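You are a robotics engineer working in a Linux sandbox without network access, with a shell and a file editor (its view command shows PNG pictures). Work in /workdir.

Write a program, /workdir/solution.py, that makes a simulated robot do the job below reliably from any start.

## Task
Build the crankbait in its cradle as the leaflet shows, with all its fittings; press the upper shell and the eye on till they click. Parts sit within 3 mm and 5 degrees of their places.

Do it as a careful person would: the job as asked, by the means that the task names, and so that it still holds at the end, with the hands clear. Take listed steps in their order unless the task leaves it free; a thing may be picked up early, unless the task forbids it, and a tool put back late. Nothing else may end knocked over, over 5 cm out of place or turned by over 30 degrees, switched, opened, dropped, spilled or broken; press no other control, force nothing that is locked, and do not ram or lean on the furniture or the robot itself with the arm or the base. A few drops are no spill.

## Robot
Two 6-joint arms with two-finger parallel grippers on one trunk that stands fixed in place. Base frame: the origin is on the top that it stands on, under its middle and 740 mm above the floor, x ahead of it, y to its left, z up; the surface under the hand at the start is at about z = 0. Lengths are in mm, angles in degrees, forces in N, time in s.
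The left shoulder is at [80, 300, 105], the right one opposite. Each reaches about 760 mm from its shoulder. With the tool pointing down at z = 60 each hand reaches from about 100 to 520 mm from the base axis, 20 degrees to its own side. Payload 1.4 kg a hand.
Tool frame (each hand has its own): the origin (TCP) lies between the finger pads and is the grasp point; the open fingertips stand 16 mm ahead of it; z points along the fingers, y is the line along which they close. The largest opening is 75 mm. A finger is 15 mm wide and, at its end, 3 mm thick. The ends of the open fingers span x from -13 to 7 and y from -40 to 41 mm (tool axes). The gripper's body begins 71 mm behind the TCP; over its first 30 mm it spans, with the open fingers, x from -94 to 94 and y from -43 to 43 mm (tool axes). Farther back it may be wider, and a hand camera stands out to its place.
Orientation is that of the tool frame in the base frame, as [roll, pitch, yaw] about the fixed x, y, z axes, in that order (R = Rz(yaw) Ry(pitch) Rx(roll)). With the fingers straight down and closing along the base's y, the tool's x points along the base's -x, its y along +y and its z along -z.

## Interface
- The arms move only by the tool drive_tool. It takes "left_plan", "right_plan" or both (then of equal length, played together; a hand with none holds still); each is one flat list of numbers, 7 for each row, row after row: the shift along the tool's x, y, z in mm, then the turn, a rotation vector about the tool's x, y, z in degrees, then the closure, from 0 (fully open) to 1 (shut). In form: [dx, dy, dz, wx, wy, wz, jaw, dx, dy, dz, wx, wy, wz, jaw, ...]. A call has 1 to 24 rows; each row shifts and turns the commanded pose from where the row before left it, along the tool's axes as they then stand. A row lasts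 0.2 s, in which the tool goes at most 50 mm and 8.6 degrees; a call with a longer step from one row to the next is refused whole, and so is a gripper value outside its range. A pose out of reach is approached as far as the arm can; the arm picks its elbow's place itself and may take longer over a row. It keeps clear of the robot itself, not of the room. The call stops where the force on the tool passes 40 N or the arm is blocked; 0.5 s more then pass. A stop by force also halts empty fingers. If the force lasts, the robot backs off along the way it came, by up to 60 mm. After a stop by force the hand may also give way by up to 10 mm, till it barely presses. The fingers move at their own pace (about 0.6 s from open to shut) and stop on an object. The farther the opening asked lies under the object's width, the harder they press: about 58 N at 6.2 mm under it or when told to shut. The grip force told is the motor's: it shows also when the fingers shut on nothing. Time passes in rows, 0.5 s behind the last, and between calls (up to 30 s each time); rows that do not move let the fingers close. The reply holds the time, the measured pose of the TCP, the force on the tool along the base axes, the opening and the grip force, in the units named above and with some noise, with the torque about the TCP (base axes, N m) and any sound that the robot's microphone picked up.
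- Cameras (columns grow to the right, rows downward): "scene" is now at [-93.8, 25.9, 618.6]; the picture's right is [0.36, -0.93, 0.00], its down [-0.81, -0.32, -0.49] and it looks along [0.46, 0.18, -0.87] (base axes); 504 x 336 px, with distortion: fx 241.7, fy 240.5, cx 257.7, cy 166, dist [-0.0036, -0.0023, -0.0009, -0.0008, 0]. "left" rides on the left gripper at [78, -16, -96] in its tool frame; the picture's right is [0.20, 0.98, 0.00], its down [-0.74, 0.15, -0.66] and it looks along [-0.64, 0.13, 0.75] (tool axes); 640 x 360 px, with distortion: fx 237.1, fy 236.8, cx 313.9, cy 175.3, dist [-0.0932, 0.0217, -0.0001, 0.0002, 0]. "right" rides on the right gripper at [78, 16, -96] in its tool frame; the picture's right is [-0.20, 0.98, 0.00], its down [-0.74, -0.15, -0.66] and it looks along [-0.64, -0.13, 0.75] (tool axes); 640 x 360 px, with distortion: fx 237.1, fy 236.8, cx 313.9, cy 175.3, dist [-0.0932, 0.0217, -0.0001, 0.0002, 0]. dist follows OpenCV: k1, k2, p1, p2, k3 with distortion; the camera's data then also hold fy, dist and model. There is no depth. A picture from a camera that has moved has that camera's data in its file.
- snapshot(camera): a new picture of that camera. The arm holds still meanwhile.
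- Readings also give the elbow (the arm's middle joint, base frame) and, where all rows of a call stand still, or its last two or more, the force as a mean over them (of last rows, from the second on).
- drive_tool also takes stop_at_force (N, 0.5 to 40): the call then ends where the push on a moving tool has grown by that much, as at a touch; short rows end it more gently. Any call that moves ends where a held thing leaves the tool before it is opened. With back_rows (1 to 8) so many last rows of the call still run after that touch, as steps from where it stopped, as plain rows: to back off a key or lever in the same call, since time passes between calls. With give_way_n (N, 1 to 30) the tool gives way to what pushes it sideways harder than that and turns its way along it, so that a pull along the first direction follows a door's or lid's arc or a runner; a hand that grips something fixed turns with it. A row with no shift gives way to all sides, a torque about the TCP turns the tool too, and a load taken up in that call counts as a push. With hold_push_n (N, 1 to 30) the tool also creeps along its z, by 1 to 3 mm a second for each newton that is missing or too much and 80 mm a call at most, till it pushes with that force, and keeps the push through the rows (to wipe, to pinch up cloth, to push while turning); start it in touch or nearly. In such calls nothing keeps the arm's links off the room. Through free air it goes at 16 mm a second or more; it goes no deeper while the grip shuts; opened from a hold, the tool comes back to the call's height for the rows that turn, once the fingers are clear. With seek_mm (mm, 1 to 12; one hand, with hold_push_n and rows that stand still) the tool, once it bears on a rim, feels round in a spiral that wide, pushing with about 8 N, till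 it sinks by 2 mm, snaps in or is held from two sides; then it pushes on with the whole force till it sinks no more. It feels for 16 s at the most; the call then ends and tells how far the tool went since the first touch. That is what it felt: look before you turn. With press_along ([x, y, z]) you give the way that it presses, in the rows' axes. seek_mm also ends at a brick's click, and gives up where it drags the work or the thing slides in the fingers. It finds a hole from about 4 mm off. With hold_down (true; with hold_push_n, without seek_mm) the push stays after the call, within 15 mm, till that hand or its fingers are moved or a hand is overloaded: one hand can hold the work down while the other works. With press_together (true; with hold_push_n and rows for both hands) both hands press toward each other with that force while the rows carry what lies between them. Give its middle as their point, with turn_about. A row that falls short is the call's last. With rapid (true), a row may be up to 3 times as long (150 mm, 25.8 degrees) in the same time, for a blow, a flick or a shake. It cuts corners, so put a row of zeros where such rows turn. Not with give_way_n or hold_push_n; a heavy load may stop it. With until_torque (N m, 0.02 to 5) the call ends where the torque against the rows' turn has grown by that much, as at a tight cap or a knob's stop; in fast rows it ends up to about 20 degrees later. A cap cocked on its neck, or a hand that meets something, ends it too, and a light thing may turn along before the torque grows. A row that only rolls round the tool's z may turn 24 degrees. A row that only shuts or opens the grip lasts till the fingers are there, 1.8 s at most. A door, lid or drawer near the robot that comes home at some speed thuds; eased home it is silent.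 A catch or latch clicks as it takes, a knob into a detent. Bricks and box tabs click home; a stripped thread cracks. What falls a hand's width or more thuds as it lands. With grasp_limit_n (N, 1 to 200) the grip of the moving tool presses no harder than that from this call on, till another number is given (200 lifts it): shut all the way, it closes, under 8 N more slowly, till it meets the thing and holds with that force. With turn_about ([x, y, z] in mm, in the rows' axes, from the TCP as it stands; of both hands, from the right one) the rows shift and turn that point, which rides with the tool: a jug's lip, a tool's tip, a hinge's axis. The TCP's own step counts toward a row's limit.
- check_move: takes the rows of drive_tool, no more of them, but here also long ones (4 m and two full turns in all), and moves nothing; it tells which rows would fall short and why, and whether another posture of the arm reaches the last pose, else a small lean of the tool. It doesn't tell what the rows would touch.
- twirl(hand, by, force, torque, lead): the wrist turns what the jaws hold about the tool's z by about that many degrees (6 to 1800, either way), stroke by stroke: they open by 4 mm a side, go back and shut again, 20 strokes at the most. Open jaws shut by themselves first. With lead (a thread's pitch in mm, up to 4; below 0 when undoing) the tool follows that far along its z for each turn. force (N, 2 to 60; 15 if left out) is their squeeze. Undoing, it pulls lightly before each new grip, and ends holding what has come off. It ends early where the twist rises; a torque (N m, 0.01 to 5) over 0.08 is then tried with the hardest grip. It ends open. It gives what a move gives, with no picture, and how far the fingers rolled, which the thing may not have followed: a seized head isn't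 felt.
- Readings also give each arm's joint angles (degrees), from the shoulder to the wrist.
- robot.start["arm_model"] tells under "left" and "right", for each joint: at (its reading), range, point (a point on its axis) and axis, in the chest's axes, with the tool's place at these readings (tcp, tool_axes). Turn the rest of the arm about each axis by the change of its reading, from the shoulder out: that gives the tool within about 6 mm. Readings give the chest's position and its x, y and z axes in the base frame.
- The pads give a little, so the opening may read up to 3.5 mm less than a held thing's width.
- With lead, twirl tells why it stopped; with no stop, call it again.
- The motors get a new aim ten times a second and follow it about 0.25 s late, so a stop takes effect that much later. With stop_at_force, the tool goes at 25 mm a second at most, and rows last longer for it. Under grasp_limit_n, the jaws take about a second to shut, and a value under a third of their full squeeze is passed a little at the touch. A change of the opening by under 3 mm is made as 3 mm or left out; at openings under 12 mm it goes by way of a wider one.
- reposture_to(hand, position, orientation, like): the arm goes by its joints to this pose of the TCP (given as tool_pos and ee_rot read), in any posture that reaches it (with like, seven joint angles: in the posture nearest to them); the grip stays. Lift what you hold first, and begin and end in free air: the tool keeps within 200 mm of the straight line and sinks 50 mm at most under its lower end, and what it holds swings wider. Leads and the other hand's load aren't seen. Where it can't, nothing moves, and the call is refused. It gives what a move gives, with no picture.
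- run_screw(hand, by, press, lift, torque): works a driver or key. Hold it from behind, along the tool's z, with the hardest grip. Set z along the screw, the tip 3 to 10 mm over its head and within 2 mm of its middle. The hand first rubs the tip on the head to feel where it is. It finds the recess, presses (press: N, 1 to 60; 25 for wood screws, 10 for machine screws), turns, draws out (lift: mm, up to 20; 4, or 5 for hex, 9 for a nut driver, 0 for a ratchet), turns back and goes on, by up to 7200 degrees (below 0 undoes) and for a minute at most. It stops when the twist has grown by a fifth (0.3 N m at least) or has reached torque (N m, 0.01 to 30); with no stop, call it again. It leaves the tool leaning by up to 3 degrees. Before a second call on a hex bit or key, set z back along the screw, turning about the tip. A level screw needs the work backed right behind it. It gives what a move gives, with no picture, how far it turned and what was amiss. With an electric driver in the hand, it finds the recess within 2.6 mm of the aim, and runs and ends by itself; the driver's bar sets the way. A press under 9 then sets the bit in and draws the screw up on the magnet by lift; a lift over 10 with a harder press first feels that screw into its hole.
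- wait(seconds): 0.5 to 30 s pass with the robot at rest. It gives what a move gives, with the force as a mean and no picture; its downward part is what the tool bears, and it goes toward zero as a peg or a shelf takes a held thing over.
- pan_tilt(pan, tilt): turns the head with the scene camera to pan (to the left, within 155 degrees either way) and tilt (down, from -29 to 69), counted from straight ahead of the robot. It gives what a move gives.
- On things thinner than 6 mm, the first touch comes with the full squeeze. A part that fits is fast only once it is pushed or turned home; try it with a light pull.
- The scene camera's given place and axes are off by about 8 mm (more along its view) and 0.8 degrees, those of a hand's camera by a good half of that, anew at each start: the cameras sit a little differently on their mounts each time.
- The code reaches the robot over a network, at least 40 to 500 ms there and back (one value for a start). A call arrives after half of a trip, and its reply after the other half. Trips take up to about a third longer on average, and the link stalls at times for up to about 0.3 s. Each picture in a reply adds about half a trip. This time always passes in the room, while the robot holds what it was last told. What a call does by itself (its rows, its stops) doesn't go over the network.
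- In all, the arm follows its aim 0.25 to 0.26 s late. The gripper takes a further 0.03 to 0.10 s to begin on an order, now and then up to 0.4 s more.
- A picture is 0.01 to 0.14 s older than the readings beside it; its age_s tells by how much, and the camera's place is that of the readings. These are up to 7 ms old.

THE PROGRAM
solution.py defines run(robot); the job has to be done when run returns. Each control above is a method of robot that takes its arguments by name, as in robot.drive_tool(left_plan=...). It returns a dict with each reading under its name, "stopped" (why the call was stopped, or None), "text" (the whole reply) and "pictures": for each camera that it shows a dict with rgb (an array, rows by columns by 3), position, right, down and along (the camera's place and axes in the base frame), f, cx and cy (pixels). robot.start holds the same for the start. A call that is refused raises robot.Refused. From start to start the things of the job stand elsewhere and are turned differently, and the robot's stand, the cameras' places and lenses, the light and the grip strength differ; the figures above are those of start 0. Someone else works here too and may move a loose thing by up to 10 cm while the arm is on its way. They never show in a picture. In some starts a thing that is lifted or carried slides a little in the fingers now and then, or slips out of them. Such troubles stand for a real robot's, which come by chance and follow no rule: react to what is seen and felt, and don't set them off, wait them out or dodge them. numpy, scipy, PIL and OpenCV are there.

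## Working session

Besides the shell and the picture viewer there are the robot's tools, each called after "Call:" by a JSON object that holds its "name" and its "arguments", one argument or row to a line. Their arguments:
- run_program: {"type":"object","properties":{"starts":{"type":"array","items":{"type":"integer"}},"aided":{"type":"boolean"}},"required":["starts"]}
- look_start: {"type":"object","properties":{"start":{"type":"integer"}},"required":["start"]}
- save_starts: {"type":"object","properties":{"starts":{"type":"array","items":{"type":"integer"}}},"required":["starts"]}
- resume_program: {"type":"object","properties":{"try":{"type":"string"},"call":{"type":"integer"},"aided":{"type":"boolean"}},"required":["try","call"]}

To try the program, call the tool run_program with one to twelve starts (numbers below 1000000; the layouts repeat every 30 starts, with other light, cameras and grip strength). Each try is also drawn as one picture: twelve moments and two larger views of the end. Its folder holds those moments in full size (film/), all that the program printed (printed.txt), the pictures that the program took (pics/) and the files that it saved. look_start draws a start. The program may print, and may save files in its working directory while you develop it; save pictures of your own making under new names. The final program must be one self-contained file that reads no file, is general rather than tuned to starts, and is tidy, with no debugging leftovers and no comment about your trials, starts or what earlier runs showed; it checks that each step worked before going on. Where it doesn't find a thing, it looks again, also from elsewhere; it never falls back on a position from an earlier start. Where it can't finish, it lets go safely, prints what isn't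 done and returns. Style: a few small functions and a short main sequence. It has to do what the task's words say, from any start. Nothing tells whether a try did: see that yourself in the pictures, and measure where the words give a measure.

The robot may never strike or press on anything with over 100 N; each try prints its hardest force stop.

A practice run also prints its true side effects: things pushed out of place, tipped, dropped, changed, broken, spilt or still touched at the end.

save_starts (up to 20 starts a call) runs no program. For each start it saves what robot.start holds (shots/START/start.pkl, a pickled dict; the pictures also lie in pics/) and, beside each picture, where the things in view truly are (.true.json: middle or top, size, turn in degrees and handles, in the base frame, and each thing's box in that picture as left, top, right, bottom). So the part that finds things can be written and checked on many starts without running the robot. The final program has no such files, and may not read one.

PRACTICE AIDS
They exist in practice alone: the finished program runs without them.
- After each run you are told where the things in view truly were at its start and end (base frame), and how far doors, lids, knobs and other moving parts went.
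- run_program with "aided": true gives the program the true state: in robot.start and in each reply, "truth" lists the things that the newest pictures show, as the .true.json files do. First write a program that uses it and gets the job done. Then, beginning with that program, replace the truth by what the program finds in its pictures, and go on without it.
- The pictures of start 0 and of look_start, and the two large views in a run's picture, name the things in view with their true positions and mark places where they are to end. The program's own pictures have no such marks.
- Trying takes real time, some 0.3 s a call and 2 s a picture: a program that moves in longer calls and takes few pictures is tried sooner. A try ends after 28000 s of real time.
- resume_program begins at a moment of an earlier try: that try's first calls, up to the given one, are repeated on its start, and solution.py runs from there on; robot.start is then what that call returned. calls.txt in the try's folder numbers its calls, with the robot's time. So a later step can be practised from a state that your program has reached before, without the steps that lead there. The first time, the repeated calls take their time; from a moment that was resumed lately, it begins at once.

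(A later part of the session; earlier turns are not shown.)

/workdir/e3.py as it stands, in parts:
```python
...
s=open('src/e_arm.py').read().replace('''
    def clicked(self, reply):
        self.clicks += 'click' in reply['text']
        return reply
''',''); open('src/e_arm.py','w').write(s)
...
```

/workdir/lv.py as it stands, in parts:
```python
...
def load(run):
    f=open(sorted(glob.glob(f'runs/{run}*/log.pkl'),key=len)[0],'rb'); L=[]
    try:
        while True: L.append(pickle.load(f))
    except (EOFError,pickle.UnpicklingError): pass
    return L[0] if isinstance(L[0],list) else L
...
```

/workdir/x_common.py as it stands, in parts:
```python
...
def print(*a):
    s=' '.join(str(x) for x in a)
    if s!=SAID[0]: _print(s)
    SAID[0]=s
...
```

```bash
cd /workdir; cat x_common.py x8.py; cat rq.py; cat dev.py | head -60
```

```text
import pickle, time, traceback, sys
np.set_printoptions(precision=1,suppress=True,linewidth=200)
CAP=900; TAG=['']; PEND=[]; OUT=[]; SAID=['']
_print=print
def print(*a):
    s=' '.join(str(x) for x in a)
    if s!=SAID[0]: _print(s)
    SAID[0]=s
def log(e,keep=False):
    if not OUT: OUT.append(open('log.pkl','wb'))
    PEND.append(e)
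    while len(PEND)>12: pickle.dump(PEND.pop(0),OUT[0])
    OUT[0].flush()
def dump():
    while PEND: pickle.dump(PEND.pop(0),OUT[0])
    OUT[0].flush()
class Cap(Exception): pass
class Spy:
    """counts calls, keeps texts and truth"""
    def __init__(s,robot,n=0): s.robot,s.start,s.n,s.truth,s.Refused=robot,robot.start,n,[],robot.Refused
    def __getattr__(s,name):
        if name.startswith('__'): raise AttributeError(name)
        def call(**kw):
            if s.n>=CAP: raise Cap()
            r=getattr(s.robot,name)(**kw); s.n+=1
            if name=='snapshot': s.truth=r.get('truth') or []
            else: s.last=r
            log(dict(kind=name,n=s.n,tag=TAG[0],kw=kw,where=sys._getframe(2).f_code.co_name+'<'+sys._getframe(3).f_code.co_name,r={k:v for k,v in r.items() if k not in('pictures','truth')}))
            if r.get('stopped') or 'heard' in r['text']: print('  #%d'%s.n,str(r.get('stopped') or '')[17:60],*[l[:50] for l in r['text'].split('\n') if 'heard' in l])
            return r
        return call
def note_(bench,text): log(dict(kind='note',n=bench.robot.n,tag=TAG[0],text=text))
_look=Bench.look
def _logged(bench,arm):
    p=_look(bench,arm)
    e=dict(kind='look',n=bench.robot.n,tag=TAG[0],where=sys._getframe(1).f_code.co_name+'<'+sys._getframe(2).f_code.co_name+'<'+sys._getframe(3).f_code.co_name,side=arm.side,rgb=cv2.imencode('.png',p.rgb)[1],cal=(p.focal,p.centre,p.lens),camera=p.camera,tool=arm.T,q=arm.q,aim=arm.aim+arm.trim,opening=arm.opening,push=arm.push,
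        T={t.name:t.T for t in bench.known()},seen=[t.name for t in bench.things if t.seen],truth=bench.robot.truth,fits=[],grip=arm.load.grip.T if arm.load else None)
    log(e); p.fits=e['fits']; return p
Bench.look=_logged
_locate=locate; _fit=fit
WSUNK,RSUNK,WLOOSE=WEIGHT.sunk,RATTLE.sunk,WEIGHT.loose
def note(picture,shape,f,guess):
    if hasattr(picture,'fits'): picture.fits.append(([k for k,v in globals().items() if v is shape][:1],f.T,f.score,f.count,guess))
    return f
def locate(picture,shape,guesses,cov,*a,**k): return note(picture,shape,_locate(picture,shape,guesses,cov,*a,**k),guesses[0])
def fit(views,T,*a,**k):
    f=_fit(views,T,*a,**k)
    return note(*views[-1],f,T) if sys._getframe(1).f_code.co_name in('track','seated') else f
_advance=advance; _run=run
def advance(bench,part):
    if TAG[0]!=part.name: _print('#%d'%bench.robot.n,part.name,end='; ')
    TAG[0]=part.name; _advance(bench,part)
def spied(name,show):
    f=globals()[name]
    def g(bench,*a):
        r=f(bench,*a); t=show(r,*a); note_(bench,name+' '+t)
        if r is not None and not r: _print(name[:4]+'-',end=' ')
        return r
    globals()[name]=g
for _n in('hook_in','work_in'): spied(_n,lambda r,arm,part,seat,*_: '%s %s q %s'%(bool(r),seat.T[:3,:3].T@seat.miss(),arm.q.round()))
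spied('seated',lambda r,part: str(r)); spied('press',lambda r,part,spot: '%s %s'%(r,spot))
spied('set_down',lambda r,*a: _print('aside',end=' ') or '')
def run(robot):
    robot=Spy(robot); log(dict(kind='start',n=-1,tag='',start=robot.start))
    try: _run(robot)
    except Cap: print('cap')
    except Exception: print(traceback.format_exc()[-700:])
spied('rake',lambda r,*a: _print('rake',end=' ') or '')
spied('let_down',lambda r,*a: _print('let_down',end=' ') or '')
CAP=760
"""rq.py: replay(run, n) replays a log with the very source of that run (or SRC=dir) and gives the bench"""
import sys,glob,os,pickle,json,time
import numpy as np
from mont import mont
def use(run):
    if os.environ.get('SRC'): s=''.join(open(f).read() for f in sorted(glob.glob(os.environ['SRC']+'/[a-z]_*.py')))
    else: s=open('runs/'+run+'/solution.py').read(); s=s[:s.index('import pickle, time')]
    exec(compile(s,'sol','exec'),globals())
    src=open('rp.py').read(); exec(src[src.index('def entries'):src.index("if __name__")],globals())
np.set_printoptions(precision=1,suppress=True,linewidth=200)
def replay(name,n):
    use(name)
    R=Replay(name,n); R.hw=1e9; box=[]; init=Bench.__init__
    Bench.__init__=lambda s,r: (init(s,r),box.append(s))[0]
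    try: globals()['run'](R)
    except End as e: print(e)
    Bench.__init__=init; return box[0]
def maps(b,f='v/a.png'):
    g=b.ground(); im=np.hstack([cv2.applyColorMap(np.uint8(np.clip(np.sqrt(np.maximum(h[150:,::-1][::-1],0))*20,0,255)),cv2.COLORMAP_JET)[::1,::1] for h in g]); cv2.imwrite(f,np.vstack(np.hsplit(im,2)))
import glob,pickle,sys,os
for _f in sorted(glob.glob('/workdir/src/[a-y]_*.py')): exec(compile(open(_f).read(),_f,'exec'))
from ld import snaps
from scipy.optimize import least_squares
from mont import mont
np.set_printoptions(precision=2,suppress=True,linewidth=160)
def draw(pic,items,scale=2,crop=None,gamma=1,dots=True):
    im=(255*(pic.rgb/255)**gamma).astype(np.uint8)[...,::-1]
    im=cv2.resize(np.ascontiguousarray(im),None,fx=scale,fy=scale,interpolation=cv2.INTER_CUBIC)
    for k,(shape,T) in enumerate(items):
        _,uv,n,t=pic.edges(shape,T)
        if len(uv)==0: continue
        off,tr=find_edges(pic.image(shape.kind),uv,n,t,1.5)
        for u,o,w in zip(uv,off,tr):
            q=((u+.5)*scale-.5)
            cv2.circle(im,(int(q[0]*16),int(q[1]*16)),10,(255,80,0) if w>.3 and abs(o)<.6 else (255,0,255),-1,cv2.LINE_AA,4)
    if crop is not None:
        c,w,h=crop; im=cv2.getRectSubPix(im,(int(w*scale),int(h*scale)),(float(round(c[0]*scale)),float(round(c[1]*scale))))
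    return np.ascontiguousarray(im[::-1,::-1])
def adjust(views,build,par,sig,Ts,covs,rounds=(3,2,1.5,1.5),mask=None):
    """views: list of lists of (pic,key); build(par,key)->Shape. Joint GN over poses and shape parameters."""
    par=np.array(par,float); par0=par.copy(); sig=np.array(sig,float); Ts=list(Ts); T0=list(Ts); n=len(par); free=np.nonzero(sig>0)[0]
    for reach in rounds:
        cache={}
        def sh(j,key):
            if (j,key) not in cache:
                q=par.copy()
                if j>=0: q[j]+=.02
                cache[j,key]=build(q,key)
            return cache[j,key]
        rows=[];miss=[];tr=[]
        for i,V in enumerate(views):
            for pic,key in V:
                T=Ts[i]; pts,uv,nn,t=pic.edges(sh(-1,key),T)
                if mask is not None: k=mask(pic,pts,uv,nn); pts,uv,nn,t=pts[k],uv[k],nn[k],t[k]
                if not len(pts): continue
                o,w=find_edges(pic,uv,nn,t,reach); J=np.zeros((len(pts),len(free)+6*len(Ts)))
                for a,d in enumerate(.01*np.eye(6)): J[:,len(free)+6*i+a]=((pic.pixels(moved(T@step(d),pts))-uv)*nn).sum(1)/.01
                for a,j in enumerate(free):
                    p2=sh(j,key).edges(moved(inv(T),pic.eye))[0]; D=norm(pts[:,None]-p2[None],axis=2); k=D.argmin(1)
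                    J[:,a]=np.where(D.min(1)<.07,((pic.pixels(moved(T,p2[k]))-uv)*nn).sum(1)/.02,0)
                rows.append(J);miss.append(o);tr.append(w)
        J=np.vstack(rows);miss=np.concatenate(miss);tr=np.concatenate(tr)
        from scipy.linalg import block_diag
        F=block_diag(np.diag(1/sig[free]**2),*[np.linalg.inv(c) for c in covs]); off=np.concatenate([(par-par0)[free]]+[unstep(inv(a)@b) for a,b in zip(T0,Ts)]); ch=np.zeros(len(off))
        for width in np.geomspace(reach,max(.3,reach/5),5):
            w=tr/(1+((miss-J@ch)/width)**2)**2/.16; H=J.T@(w[:,None]*J)+F; ch=np.linalg.solve(H,J.T@(w*miss)-F@off)
        par[free]+=ch[:len(free)]; Ts=[T@step(ch[len(free)+6*i:][:6]) for i,T in enumerate(Ts)]
    print('median res %.3f n %d'%(np.median(abs(miss-J@ch)[tr>.3]),len(miss)),'sd',np.sqrt(np.diag(np.linalg.inv(H))[:len(free)]))
    return par,Ts
def toolpose(r,side):
    T=at(*r[side+'_tool_pos']); T[:3,:3]=Rotation.from_euler('xyz',r[side+'_ee_rot'],degrees=True).as_matrix(); return T
def placed(shape,T):
    s=Shape(shape.colour,[moved(T,x) for x in shape.solids],shape.tint,gap=shape.gap); s.marks=[(moved(T,p),w@T[:3,:3].T,t) for p,w,t in shape.marks]; return s
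def picture(s):
    pic=Picture(s[2]); T=toolpose(s[3],s[1]); o=s[3][s[1]+'_opening']; pic.screens=[(fingers(o),T,5),(palm(o),T,5)]; return pic
import json
def layout(s):
    T={}
    for cam in('scene','left','right'):
```

```bash
cd /workdir; cat > r1.py <<'EOF'
import sys
from lv import load
import numpy as np
np.set_printoptions(precision=1,suppress=True,linewidth=200)
L=load(sys.argv[1]); a,b=int(sys.argv[2]),int(sys.argv[3])
for e in L:
    if a<=e['n']<=b and e['kind']=='drive_tool':
        side='left' if 'left_plan' in e['kw'] else 'right'; r=e['r']
        print('#',e['n'],side,e['where'],r[side+'_tool_pos'],r[side+'_ee_rot'],r[side+'_joint angles'],r['stopped'])
        t=r['text'].split('\n'); print('   ',[l[:300] for l in t if not l.startswith(('left_','right_','chest','head','clock'))])
        if len(sys.argv)>4: print(np.array(e['kw'][side+'_plan']).reshape(-1,7))
EOF
python3 r1.py 024_start42 13 17 | cut -c1-700; python3 r1.py 024_start42 15 15 p | head -30;  python3 r1.py 024_start42 23 23| cut -c1-700
```

```text
# 13 right swing<park [222.0, -324.2, 484.9] [178.6, 82.0, 169.5] [5.1, -35.8, 0.0, 64.8, 69.2, 104.0, 2.2] None
    ["right hand out of reach, approached as far as the arm can: row 13 (row 13: the arm can't take that pose from this posture; short by 36.0 mm and 7.0 degrees)", "right joints allow a turn about the tool's z of: [0.0, 0.0]"]
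# 14 right swing<park [211.1, -359.8, 587.0] [3.9, 77.5, -16.8] [-1.3, -32.4, 0.0, 55.1, 54.1, 108.9, -3.5] None
    ["right hand out of reach, approached as far as the arm can: row 12 (row 12: the arm can't take that pose from this posture; short by 27.0 mm and 3.0 degrees)", "right joints allow a turn about the tool's z of: [0.0, 0.0]"]
# 15 right swing<park [178.2, -367.9, 454.9] [-132.7, 59.0, -150.2] [-9.9, -32.1, 0.0, 56.0, 87.0, 101.1, -19.6] None
    ['right hand out of reach, approached as far as the arm can: row 8 (row 8: joint 4 at its end (1 is at the shoulder); short by 10.0 mm and 3.0 degrees)', "right joints allow a turn about the tool's z of: [0.0, 0.0]"]
# 16 right swing<park [176.5, -367.0, 450.8] [-134.2, 58.5, -151.6] [-16.5, -32.4, 0.0, 56.6, 87.3, 95.1, -21.7] None
    ['right hand out of reach, approached as far as the arm can: row 1 (row 1: joint 4 at its end (1 is at the shoulder); short by 26.0 mm and 7.0 degrees)', "right joints allow a turn about the tool's z of: [0.0, 0.0]"]
# 17 right swing<park [174.8, -366.7, 446.4] [-134.5, 57.7, -151.7] [-17.8, -33.2, 0.0, 57.9, 87.3, 94.0, -22.7] None
    ['right hand out of reach, approached as far as the arm can: row 1 (row 1: joint 4 at its end (1 is at the shoulder); short by 26.0 mm and 7.0 degrees)', "right joints allow a turn about the tool's z of: [0.0, 0.0]"]
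# 15 right swing<park [178.2, -367.9, 454.9] [-132.7, 59.0, -150.2] [-9.9, -32.1, 0.0, 56.0, 87.0, 101.1, -19.6] None
    ['right hand out of reach, approached as far as the arm can: row 8 (row 8: joint 4 at its end (1 is at the shoulder); short by 10.0 mm and 3.0 degrees)', "right joints allow a turn about the tool's z of: [0.0, 0.0]"]
[[19.  -2.  -4.2 -0.2  4.5 -3.2  0.7]
 [19.  -1.4 -4.2 -0.3  4.5 -3.2  0.7]
 [19.  -0.8 -4.2 -0.5  4.5 -3.2  0.7]
 [18.9 -0.2 -4.2 -0.6  4.5 -3.2  0.7]
 [18.8  0.5 -4.2 -0.8  4.5 -3.1  0.7]
 [18.7  1.1 -4.1 -0.9  4.5 -3.1  0.7]
 [18.6  1.7 -4.1 -1.1  4.4 -3.1  0.7]
 [18.5  2.4 -4.1 -1.2  4.4 -3.1  0.7]
 [18.3  3.  -4.1 -1.4  4.3 -3.1  0.7]
 [18.1  3.6 -4.  -1.5  4.3 -3.1  0.7]
 [17.9  4.2 -4.  -1.6  4.3 -3.1  0.7]
 [17.7  4.8 -3.9 -1.8  4.2 -3.1  0.7]
 [17.4  5.4 -3.9 -1.9  4.1 -3.1  0.7]
 [17.2  6.1 -3.9 -2.1  4.1 -3.1  0.7]
 [16.9  6.6 -3.8 -2.2  4.  -3.1  0.7]
 [16.6  7.2 -3.7 -2.4  3.9 -3.1  0.7]
 [16.2  7.8 -3.7 -2.5  3.8 -3.   0.7]
 [15.9  8.4 -3.6 -2.6  3.7 -3.   0.7]
 [15.5  8.9 -3.6 -2.7  3.7 -3.   0.7]
 [15.1  9.4 -3.5 -2.9  3.6 -3.   0.7]
 [14.7 10.  -3.4 -3.   3.5 -3.   0.7]
 [14.3 10.5 -3.3 -3.1  3.4 -3.   0.7]
 [13.8 11.  -3.3 -3.2  3.2 -3.   0.7]
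 [13.3 11.4 -3.2 -3.3  3.1 -3.   0.7]]
# 23 left swing<park [303.4, 390.0, 543.9] [-70.6, 89.9, -50.5] [-20.8, -20.4, 0.0, 55.3, 55.1, 89.2, 0.2] None
    ["left joints allow a turn about the tool's z of: [110.0, -110.0]"]
```

```bash
cd /workdir; python3 r1.py 024_start42 13 13 p | head -30; cat > r2.py <<'EOF'
import sys
from lv import *
for run in sys.argv[1:]:
    L=load(run); s=L[0]['start']
    print(run,s['chest position'],s['right_joint angles'],s['right_tool_pos'],s['right_ee_rot'])
    m=s['arm_model']['right']; print(m['at'],m['range'],m['tcp']); print(np.array(m['point']).round(1).tolist())
EOF
python3 r2.py 024_start42 024_start35 024_start30; python3 r1.py 024_start35 13 14 p | head -50
```

```text
# 13 right swing<park [222.0, -324.2, 484.9] [178.6, 82.0, 169.5] [5.1, -35.8, 0.0, 64.8, 69.2, 104.0, 2.2] None
    ["right hand out of reach, approached as far as the arm can: row 13 (row 13: the arm can't take that pose from this posture; short by 36.0 mm and 7.0 degrees)", "right joints allow a turn about the tool's z of: [0.0, 0.0]"]
[[  4.8   0.3 -36.6  -0.1  -6.6  -0.1   0.7]
 [  4.8   0.3 -36.6  -0.1  -6.6  -0.1   0.7]
 [  4.8   0.3 -36.6  -0.1  -6.6  -0.1   0.7]
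 [  2.9  -0.7 -36.1  -0.   -6.9   0.1   0.7]
 [ -0.5  -2.3 -35.6   0.2  -7.3   0.4   0.7]
 [ -1.   -2.1 -36.2   0.2  -7.3   0.3   0.7]
 [ -3.1  -2.5 -35.4   0.4  -7.3   0.4   0.7]
 [-13.3  -6.3 -26.1   1.2  -7.1   0.9   0.7]
 [-14.6  -5.9 -27.    1.3  -7.1   0.7   0.7]
 [-15.9  -5.5 -27.9   1.4  -7.1   0.6   0.7]
 [-17.3  -4.9 -28.7   1.5  -7.1   0.4   0.7]
 [-18.7  -4.3 -29.4   1.6  -7.1   0.2   0.7]
 [-20.2  -3.6 -30.1   1.6  -7.1   0.    0.7]
 [-21.3  -2.7 -30.    1.6  -6.9  -0.2   0.7]
 [-22.1  -1.8 -29.5   1.5  -6.7  -0.3   0.7]
 [-22.9  -1.  -28.9   1.4  -6.5  -0.5   0.7]
 [-30.7  -1.2  -8.5   2.8  -6.6  -1.3   0.7]
 [  4.7  -1.3  32.    1.2   1.7  -0.6   0.7]
 [ 17.2  -0.3  32.5   0.2   3.9  -0.1   0.7]
 [ 18.9  -0.   31.7   0.    4.2   0.    0.7]
 [ 18.9  -0.   31.7   0.    4.2   0.    0.7]
 [ 18.9  -0.   31.7   0.    4.2   0.    0.7]
 [ 18.9  -0.   31.7   0.    4.2   0.    0.7]
 [ 18.9  -0.   31.7   0.    4.2   0.    0.7]]
024_start42 [-0.0, -0.1, 105.0] [0.4, 26.0, 0.0, 73.5, 81.7, 89.4, 0.7] [398.5, -295.3, 121.7] [179.4, -1.2, 179.7]
[0.41, 26.03, 0.0, 73.47, 81.71, 89.43, 0.7] [[-148.0, 173.0], [-88.0, 118.0], [0.0, 0.0], [2.0, 175.0], [-88.0, 88.0], [2.0, 178.0], [-118.0, 118.0]] [398.3, -295.4, 16.7]
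[[60.0, -300.0, -40.9], [80.0, -299.8, 0.0], [80.0, -299.8, 0.0], [195.9, -299.0, 237.3], [447.4, -297.2, 256.0], [485.3, -297.0, 181.2], [445.1, -296.9, 146.7]]
024_start35 [0.0, 0.1, 105.0] [0.5, 26.1, 0.0, 73.6, 81.6, 89.4, 0.5] [398.2, -294.6, 120.8] [179.4, -1.3, -180.0]
[0.52, 26.08, 0.0, 73.61, 81.58, 89.36, 0.5] [[-148.0, 173.0], [-88.0, 118.0], [0.0, 0.0], [2.0, 175.0], [-88.0, 88.0], [2.0, 178.0], [-118.0, 118.0]] [398.3, -294.7, 15.8]
[[60.0, -300.0, -40.9], [80.0, -299.8, 0.0], [80.0, -299.8, 0.0], [196.0, -298.7, 237.2], [447.6, -296.4, 255.1], [485.5, -296.1, 180.2], [445.2, -296.1, 145.8]]
024_start30 [0.1, 0.0, 104.9] [0.5, 25.9, 0.0, 73.8, 81.4, 89.4, 0.8] [398.0, -295.1, 121.0] [179.4, -1.1, 179.6]
[0.46, 25.88, 0.0, 73.81, 81.42, 89.43, 0.84] [[-148.0, 173.0], [-88.0, 118.0], [0.0, 0.0], [2.0, 175.0], [-88.0, 88.0], [2.0, 178.0], [-118.0, 118.0]] [398.1, -295.0, 16.0]
[[60.0, -300.0, -40.9], [80.0, -299.8, 0.0], [80.0, -299.8, 0.0], [195.2, -298.9, 237.6], [446.8, -296.9, 255.4], [484.9, -296.6, 180.7], [444.7, -296.6, 146.1]]
# 13 right swing<park [303.4, -390.0, 543.7] [-122.2, 89.9, -142.2] [-20.8, -20.3, 0.0, 55.1, 55.2, 89.2, -0.1] None
    ["right joints allow a turn about the tool's z of: [110.0, -110.0]"]
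[[  3.8  -0.1 -35.4  -0.1  -6.5   0.    0.7]
 [ -6.1  -5.9 -29.8   0.1  -7.1   0.9   0.7]
 [ -9.4  -7.3 -28.3   0.3  -7.    1.1   0.7]
 [-13.4  -9.3 -25.9   0.6  -7.    1.3   0.7]
 [-14.7  -9.3 -26.8   0.8  -7.    1.3   0.7]
 [-16.   -9.3 -27.6   0.9  -7.    1.2   0.7]
 [-17.3  -9.2 -28.4   1.1  -7.    1.    0.7]
 [-18.7  -9.  -29.1   1.2  -7.    0.9   0.7]
 [-19.7  -8.5 -29.1   1.3  -6.8   0.7   0.7]
 [-20.6  -7.9 -28.7   1.4  -6.6   0.6   0.7]
 [-21.3  -7.2 -28.3   1.4  -6.4   0.4   0.7]
 [-22.1  -6.6 -27.9   1.4  -6.3   0.3   0.7]
 [-22.8  -5.9 -27.4   1.4  -6.1   0.1   0.7]
 [-24.4  -5.8 -25.8   1.5  -6.1  -0.    0.7]
 [ -9.8  -6.5  10.2   1.6  -1.7  -0.1   0.7]
 [ 18.5   0.   31.   -0.    4.1   0.    0.7]]
# 14 left swing<travel [351.8, 44.9, 184.3] [-179.0, -29.2, -105.6] [23.4, 15.8, 0.0, 82.8, 76.0, 61.3, 99.5] None
    ["left joints allow a turn about the tool's z of: [230.0, -10.0]"]
[[  4.3  -0.4 -37.4   0.1  -6.8   0.1   0.7]
 [  4.3  -0.4 -37.4   0.1  -6.8   0.1   0.7]
 [  4.3  -0.4 -37.4   0.1  -6.8   0.1   0.7]
 [  4.4  -5.  -36.7   0.8  -6.7  -1.2   0.7]
 [  4.7  -9.6 -36.    1.8  -6.5  -2.5   0.7]
 [  5.2 -11.8 -34.7   2.6  -6.1  -3.1   0.7]
 [  3.9 -20.3  -3.2   3.5   0.3  -6.4   0.7]
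 [  6.1 -19.7  -2.5   3.4   1.   -6.5   0.7]
 [  8.2 -18.6  -2.6   3.2   1.5  -6.5   0.7]
 [ 10.1 -17.1  -2.8   2.9   2.   -6.5   0.7]
 [ 11.8 -15.4  -2.8   2.6   2.4  -6.5   0.7]
 [ 13.1 -13.5  -2.9   2.2   2.8  -6.5   0.7]
 [ 14.2 -11.4  -2.9   1.7   3.1  -6.5   0.7]
 [ 14.9  -9.1  -2.9   1.2   3.3  -6.5   0.7]
 [ 15.3  -6.8  -2.8   0.7   3.5  -6.5   0.7]
 [ 15.3  -4.5  -2.6   0.2   3.6  -6.5   0.7]
 [ -3.5  -3.5  23.4  -4.1   1.9  -5.6   0.7]
 [-10.5  -4.1  31.2  -5.3   0.8  -5.2   0.7]
 [-10.7  -4.7  31.4  -5.3   0.5  -5.2   0.7]
 [-17.8  -5.8  32.6  -5.1  -0.9  -3.    0.7]
 [-17.8  -5.8  32.6  -5.1  -0.9  -3.    0.7]
 [-17.8  -5.8  32.6  -5.1  -0.9  -3.    0.7]
 [-17.8  -5.8  32.6  -5.1  -0.9  -3.    0.7]]
```

```bash
cd /workdir; for s in 30 31 32 33 37 41 43 51 54 35 59; do echo "== $s"; cut -c1-400 runs/024_start$s/printed.txt | head -22; done 2>&1 | head -190
```

```text
== 30
  #39  (right hand): the arm was blocked (forearm
#56 lower shell; #94 weight 1; #139 weight 2;   #141  (right hand): the force on the tool passed
the right arm was stopped on its way; trying again
  #144 (right hand): the force on the tool passed 
the right arm was stopped on its way; trying again
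  #147  (right hand): the arm was blocked; the com
the right arm was stopped on its way; trying again
  #148 (right hand): the arm was blocked (forearm 
the right arm was stopped on its way; trying again
  #149 (right hand): the arm was blocked (forearm 
the right arm was stopped on its way; trying again
  #150 (right hand): the arm was blocked (forearm 
the right arm was stopped on its way; trying again
  #151 (right hand): the arm was blocked (forearm 
the right arm was stopped on its way; trying again
#224 rattle 1; work- #277 rattle 2; #313 hanger 1; #340 hanger 2; #367 lip; aside hook- hook- hook- aside #452 lower shell; #456 lip; #485 fin; #511 upper shell; the fingers missed the upper shell; trying again
  #549  (right hand): the arm was blocked (forearm
the upper shell is not to be found; trying again
seat- seat- seat- seat- seat-   #751 (right hand): the force on the tool passed 
the upper shell is not to be found; trying again
cap
#760 cpu 588 rss ['294']
== 31
#64 lower shell; the lower shell is not where it was; trying again
the lower shell is not to be found; trying again
seat- seat- seat- seat- seat- seat- seat- seat- seat- seat- seat- seat- seat- seat- seat- seat- seat- cap
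#760 cpu 918 rss ['254']
== 32
#66 lower shell; the cradle has been moved; trying again
Stopped: the lower shell would not go in. Not done: lower shell, weight 1, weight 2, rattle 1, rattle 2, hanger 1, hanger 2, lip, fin, upper shell, eye
aside #451 cpu 570 rss ['286']
== 33
numpy/_core/fromnumeric.py:3860: RuntimeWarning: Mean of empty slice.
  return _methods._mean(a, axis=axis, dtype=dtype,
numpy/_core/_methods.py:136: RuntimeWarning: invalid value encountered in divide
  ret = um.true_divide(
No points given; trying again
#89 lower shell; the lower shell is not to be found; trying again
seat- the cradle has been moved; trying again
seat- the lower shell is not to be found; trying again
the cradle has been moved; trying again
seat- the lower shell is not to be found; trying again
the cradle has been moved; trying again
seat- the lower shell is not to be found; trying again
the cradle has been moved; trying again
seat- the lower shell is not to be found; trying again
seat- the cradle has been moved; trying again
seat- the lower shell is not where it was; trying again
the lower shell is not to be found; trying again
seat- the cradle has been moved; trying again
seat- the lower shell is not where it was; trying again
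cap
#760 cpu 891 rss ['251']
== 37
#58 lower shell; #88 weight 1; #120 weight 2; #157 rattle 1; #194 rattle 2; #229 hanger 1;   #248 (right hand): the held thing left the tool;
the hanger 1 slipped out; trying again
no hand can move the hanger 1; trying again
hook- hook- hook- aside #304 lower shell; #308 hanger 1; #335 hanger 2; hook- hook- hook- aside #389 lower shell; #394 hanger 2; hook- hook- hook- aside #447 lower shell; #451 hanger 2; #482 lip; the fingers missed the lip; trying again
#524 fin; the fingers missed the fin; trying again
the fin is not to be found; trying again
seat- seat- seat- seat- seat- cap
#760 cpu 527 rss ['271']
== 41
#58 lower shell; #90 weight 1; #126 weight 2; #159 rattle 1; #198 rattle 2; #239 hanger 1; #265 hanger 2;   #275 (right hand): the held thing left the tool;
the hanger 2 slipped out; trying again
the fingers missed the hanger 2; trying again
  #350 (left hand): the force on the tool passed i
the fingers missed the hanger 2; trying again
rake no hand can move the hanger 2; trying again
the hanger 2 is not to be found; trying again
seat- seat- seat- no hand camera can look there; trying again
Stopped: the hanger 2 would not go in. Not done: hanger 2, lip, fin, upper shell, eye
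#588 cpu 632 rss ['306']
== 43
#64 lower shell; the lower shell is not where it was; trying again
Stopped: the lower shell would not go in. Not done: lower shell, weight 1, weight 2, rattle 1, rattle 2, hanger 1, hanger 2, lip, fin, upper shell, eye
#244 cpu 395 rss ['294']
== 51
#60 lower shell; aside #122 weight 1; #154 weight 2; work- work- work- aside #212 lower shell; #217 weight 2; #250 rattle 1; #287 rattle 2; work- work- work- aside #352 lower shell; #356 rattle 2; work- #400 hanger 1; the hanger 1 is not where it was; trying again
the fingers missed the hanger 1; trying again
#504 hanger 2; #528 lip; #555 fin; #579 upper shell; work-   #636  heard: snap
#637 eye; work- work- work- aside #699 upper shell; #699 eye; pres- aside #758 upper shell; #758 eye; cap
#760 cpu 432 rss ['334']
== 54
#61 lower shell; the left arm does not reach there; trying again
the left arm was stopped on its way; trying again
the left arm does not reach there; trying again
the left arm was stopped on its way; trying again
the left arm does not reach there; trying again
the left arm was stopped on its way; trying again
the left arm does not reach there; trying again
Stopped: the lower shell would not go in. Not done: lower shell, weight 1, weight 2, rattle 1, rattle 2, hanger 1, hanger 2, lip, fin, upper shell, eye
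#249 cpu 272 rss ['293']
== 35
#70 lower shell; #103 weight 1; #140 weight 2; #177 rattle 1; #214 rattle 2; aside #270 hanger 1; #302 hanger 2; aside #352 lip; #378 fin; #407 upper shell; work-   #455  heard: snap
#456 eye; pres- aside #516 upper shell; #516 eye;   #556  heard: snap
#558 cpu 355 rss ['335']
== 59
#79 lower shell; aside #132 weight 1; #165 weight 2; #210 rattle 1; work- work- work- aside #279 lower shell; #283 rattle 1; #313 rattle 2; #356 hanger 1; hook- #394 hanger 2; #422 lip; #449 fin; aside #499 upper shell; aside   #566  heard: snap
#567 eye;   #610  heard: snap
#612 cpu 391 rss ['306']
```

```bash
cd /workdir; python3 r1.py 024_start30 38 40 | cut -c1-500; python3 r1.py 024_start30 140 156 | cut -c1-420;  python3 r1.py 024_start30 549 549 | cut -c1-500; python3 r1.py 024_start30 751 751 | cut -c1-500
```

```text
# 39 right swing<travel [325.6, -362.7, 203.0] [162.7, -6.9, 90.3] [-30.0, -6.5, 0.0, 96.4, 78.2, 75.6, 62.1] stopped in row 13 (right hand): the arm was blocked (forearm on something outside); the commanded pose is now the measured one
    ["right joints allow a turn about the tool's z of: [50.0, -190.0]", 'the right forearm leant on something, up to 45 N', 'hardest press of base, trunk or arm so far: 45 N', 'stops so far: 1', 'stopped in row 13 (right hand): the arm was blocked (forearm on something outside); the commanded pose is now the measured one']
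# 40 right swing<travel [175.7, -132.0, 138.7] [179.4, -22.3, 117.1] [24.8, -20.9, 0.0, 125.0, 76.1, 67.7, 87.8] None
    ["right joints allow a turn about the tool's z of: [20.0, -230.0]", 'the right forearm leant on something, up to 7 N', 'hardest press of base, trunk or arm so far: 45 N', 'stops so far: 1']
# 140 left swing<park [304.3, 394.3, 540.3] [159.5, 88.5, -178.5] [-19.4, -19.2, 0.0, 53.7, 56.9, 92.6, -0.5] None
    ["left joints allow a turn about the tool's z of: [110.0, -110.0]", 'hardest press of base, trunk or arm so far: 45 N', 'stops so far: 1']
# 141 right swing<travel [421.1, -471.8, 240.8] [-153.4, 17.9, -155.9] [-17.9, 11.5, 0.0, 69.9, 68.0, 98.6, -40.0] stopped in row 13 (right hand): the force on the tool passed its limit at 40 N (the readings are from after the stop); the commanded pose is now the measured one
    ["right joints allow a turn about the tool's z of: [160.0, -70.0]", 'hardest press of base, trunk or arm so far: 45 N', 'stops so far: 2, the hardest at 40 N', 'stopped in row 13 (right hand): the force on the tool passed its limit at 40 N (the readings are from after the stop); the commanded pose is now the measured one']
# 142 right swing<travel [340.4, -463.7, 137.7] [-170.6, -23.8, -120.6] [-10.6, 9.6, 0.0, 99.0, 70.4, 115.4, -72.2] None
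    ["right joints allow a turn about the tool's z of: [220.0, -20.0]", 'hardest press of base, trunk or arm so far: 45 N', 'stops so far: 2, the hardest at 40 N']
# 144 right swing<travel [333.5, -462.2, 141.6] [-172.1, -24.0, -124.3] [-11.0, 11.2, 0.0, 96.1, 74.7, 115.1, -67.9] stopped in row 2 (right hand): the force on the tool passed its limit at 45 N (the readings are from after the stop); the commanded pose is now the measured one
    ["right joints allow a turn about the tool's z of: [200.0, -40.0]", 'hardest press of base, trunk or arm so far: 45 N', 'stops so far: 3, the hardest at 45 N', 'stopped in row 2 (right hand): the force on the tool passed its limit at 45 N (the readings are from after the stop); the commanded pose is now the measured one']
# 145 right swing<travel [335.5, -459.6, 136.7] [-172.9, -23.2, -119.1] [-10.5, 9.4, 0.0, 99.0, 72.1, 114.2, -72.8] None
    ["right joints allow a turn about the tool's z of: [220.0, -20.0]", 'hardest press of base, trunk or arm so far: 45 N', 'stops so far: 3, the hardest at 45 N']
# 147 right swing<travel [388.8, -422.2, 111.5] [-177.1, -1.3, 151.7] [-20.1, 29.4, 0.0, 70.9, 81.4, 92.7, 8.2] stopped in row 18 (right hand): the arm was blocked; the commanded pose is now the measured one
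    ["right joints allow a turn about the tool's z of: [110.0, -130.0]", 'the right forearm leant on something, up to 29 N', 'hardest press of base, trunk or arm so far: 45 N', 'stops so far: 4, the hardest at 45 N', 'stopped in row 18 (right hand): the arm was blocked; the commanded pose is now the measured one']
# 148 right swing<travel [412.1, -396.4, 107.0] [176.9, -0.6, 127.3] [-20.3, 28.0, 0.0, 73.8, 77.1, 87.0, 32.5] stopped in row 7 (right hand): the arm was blocked (forearm on something outside); the commanded pose is now the measured one
    ["right joints allow a turn about the tool's z of: [80.0, -160.0]", 'the right forearm leant on something, up to 39 N', 'hardest press of base, trunk or arm so far: 45 N', 'stops so far: 5, the hardest at 45 N', 'stopped in row 7 (right hand): the arm was blocked (forearm on something outside); the commanded pose is now the measured one']
# 149 right swing<travel [429.9, -382.3, 101.4] [171.4, -2.4, 103.1] [-21.0, 23.1, 0.0, 83.1, 68.0, 83.2, 56.4] stopped in row 7 (right hand): the arm was blocked (forearm on something outside); the commanded pose is now the measured one
    ["right joints allow a turn about the tool's z of: [60.0, -180.0]", 'the right forearm leant on something, up to 43 N', 'hardest press of base, trunk or arm so far: 45 N', 'stops so far: 6, the hardest at 45 N', 'stopped in row 7 (right hand): the arm was blocked (forearm on something outside); the commanded pose is now the measured one']
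# 150 right swing<travel [394.4, -384.8, 112.4] [179.0, -4.1, 115.2] [-21.0, 25.1, 0.0, 77.6, 79.7, 86.4, 43.7] stopped in row 4 (right hand): the arm was blocked (forearm on something outside); the commanded pose is now the measured one
    ["right joints allow a turn about the tool's z of: [70.0, -170.0]", 'the right forearm leant on something, up to 41 N', 'hardest press of base, trunk or arm so far: 45 N', 'stops so far: 7, the hardest at 45 N', 'stopped in row 4 (right hand): the arm was blocked (forearm on something outside); the commanded pose is now the measured one']
# 151 right swing<travel [361.3, -400.6, 124.8] [180.0, -7.8, 147.0] [-20.9, 27.1, 0.0, 72.9, 87.7, 88.4, 12.0] stopped in row 5 (right hand): the arm was blocked (forearm on something outside); the commanded pose is now the measured one
    ["right joints allow a turn about the tool's z of: [110.0, -130.0]", 'the right forearm leant on something, up to 42 N', 'hardest press of base, trunk or arm so far: 45 N', 'stops so far: 8, the hardest at 45 N', 'stopped in row 5 (right hand): the arm was blocked (forearm on something outside); the commanded pose is now the measured one']
# 152 right swing<travel [326.5, -433.6, 92.2] [179.6, -11.6, -124.9] [-13.0, 12.4, 0.0, 101.2, 71.2, 100.6, -67.6] None
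    ["right joints allow a turn about the tool's z of: [220.0, -20.0]", 'the right forearm leant on something, up to 4 N', 'hardest press of base, trunk or arm so far: 45 N', 'stops so far: 8, the hardest at 45 N']
# 154 right swing<travel [317.2, 43.3, 90.5] [179.8, 9.0, -135.6] [52.8, 38.3, 0.0, 60.4, 72.4, 91.1, 8.3] None
    ["right joints allow a turn about the tool's z of: [110.0, -130.0]", 'hardest press of base, trunk or arm so far: 45 N', 'stops so far: 8, the hardest at 45 N']
# 156 right swing<travel [224.7, 166.9, 111.3] [176.8, -17.3, 134.9] [60.6, 40.8, 0.0, 57.2, 73.9, 74.3, 107.4] None
    ["right joints allow a turn about the tool's z of: [10.0, -50.0]", 'hardest press of base, trunk or arm so far: 45 N', 'stops so far: 8, the hardest at 45 N']
# 549 right swing<travel [327.1, -387.6, 277.6] [141.7, -13.6, 69.6] [-39.7, -22.8, 0.0, 101.5, 66.7, 67.7, 82.4] stopped in row 19 (right hand): the arm was blocked (forearm on something outside); the commanded pose is now the measured one
    ["right joints allow a turn about the tool's z of: [30.0, -220.0]", 'the right forearm leant on something, up to 22 N', 'hardest press of base, trunk or arm so far: 45 N', 'stops so far: 9, the hardest at 45 N', 'stopped in row 19 (right hand): the arm was blocked (forearm on something outside); the commanded pose is now the measured one']
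# 751 right swing<travel [408.3, -459.2, 182.0] [179.2, -29.4, -82.3] [-6.7, 12.3, 0.0, 87.9, 72.7, 118.6, -106.1] stopped in row 5 (right hand): the force on the tool passed its limit at 49 N (the readings are from after the stop); the commanded pose is now the measured one
    ["right joints allow a turn about the tool's z of: [230.0, -10.0]", 'hardest press of base, trunk or arm so far: 45 N', 'stops so far: 10, the hardest at 49 N', 'stopped in row 5 (right hand): the force on the tool passed its limit at 49 N (the readings are from after the stop); the commanded pose is now the measured one']
```

View /workdir/runs/024_start30/film.png

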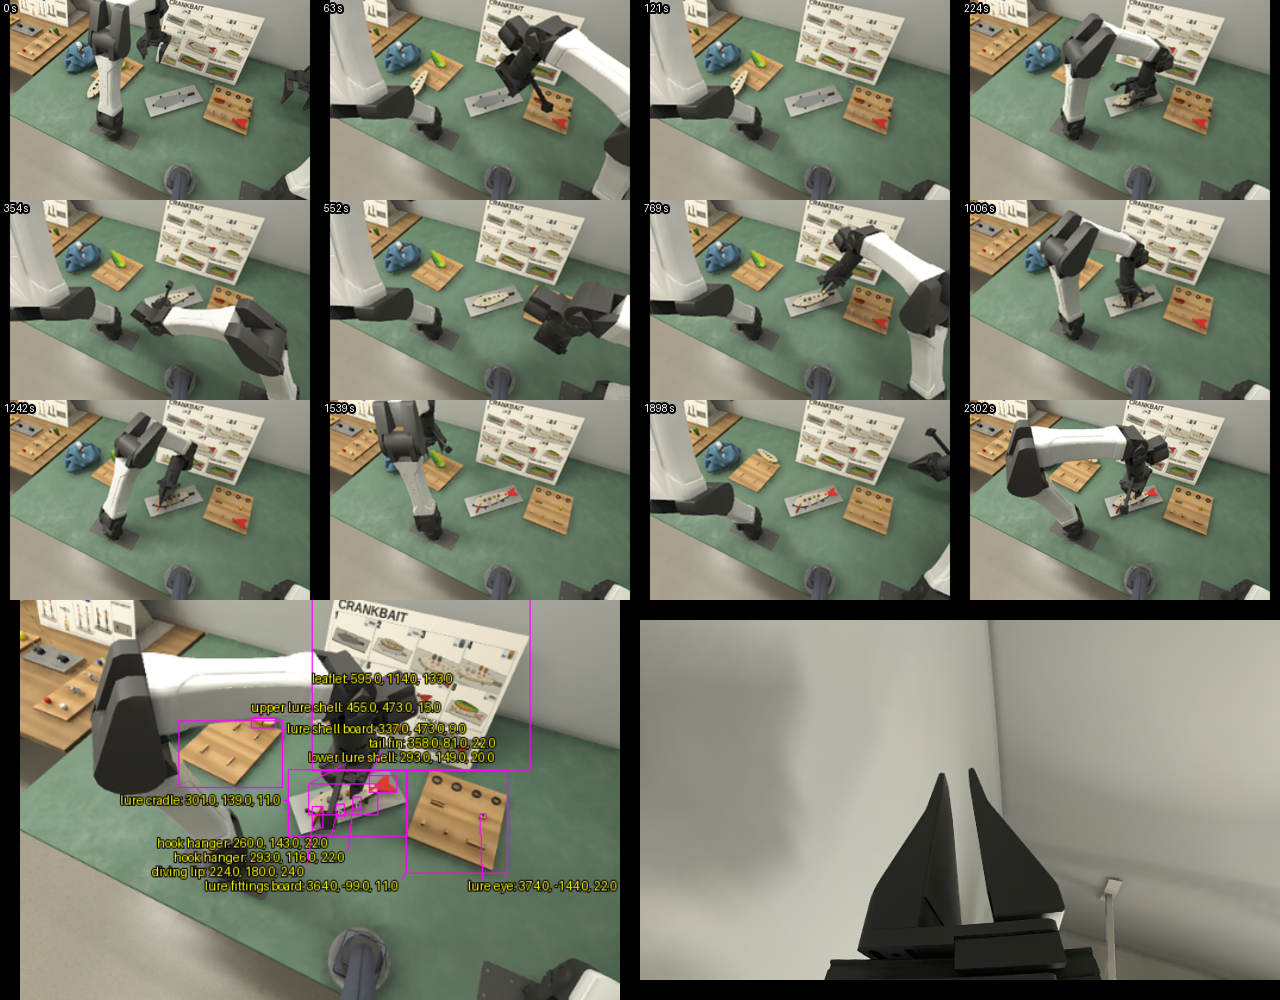

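```bash
cd /workdir; python3 lv.py 024_start30 28 44 f | head -20; cp v/a.png v/b.png; python3 lv.py 024_start30 141 155 f | head
```

```text
#28  view<get_bearings<assemble r tip [320.9  97.7 108.3] o25.1 F-0.3 c 
#30  view<get_bearings<assemble r tip [297.6 128.4  68.6] o25.1 F-1.4 c 
#32  view<survey<take_stock r tip [ 279.9 -301.9  165.2] o25.1 F2.1  
#34  view<survey<take_stock r tip [ 361.4 -355.8  117.4] o25.1 F-1.3  
#36  view<survey<take_stock r tip [451.1 -70.  167.1] o25.1 F-0.6  
#38  view<survey<take_stock r tip [ 278.9 -325.2  190. ] o25.1 F1.9  
#41  view<survey<take_stock r tip [ 163.8 -134.5  122.3] o25.1 F0.3  
#44  view<survey<take_stock r tip [ 499.6 -193.6  164.5] o25.1 F-2.6  
#143 weight 2 view<examine<find r tip [ 330.3 -473.   122.9] o24.6 F11.4  fit [ 337.9 -502.9    6.9] y0.0 t90.0 s0.00 n0 true [384, -183, 22] y37 t0
#146 weight 2 view<examine<find r tip [ 324.9 -468.1  121.9] o24.6 F11.1  fit [ 337.9 -502.9    6.9] y0.0 t90.0 s0.00 n0 true [384, -183, 22] y37 t0
#153 weight 2 view<examine<find r tip [ 314.1 -437.6   79. ] o24.6 F1.7 b fit [ 263.4 -502.2    7.2] y-51.7 t90.0 s0.21 n72 true [384, -183, 22] y37 t0
#155 weight 2 view<examine<find r tip [317.   29.2  73. ] o24.6 F0.2 cbl fit [258.  223.6  13.3] y-56.6 t90.8 s0.49 n80 true [273, 172, 23] y-133 t180
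```

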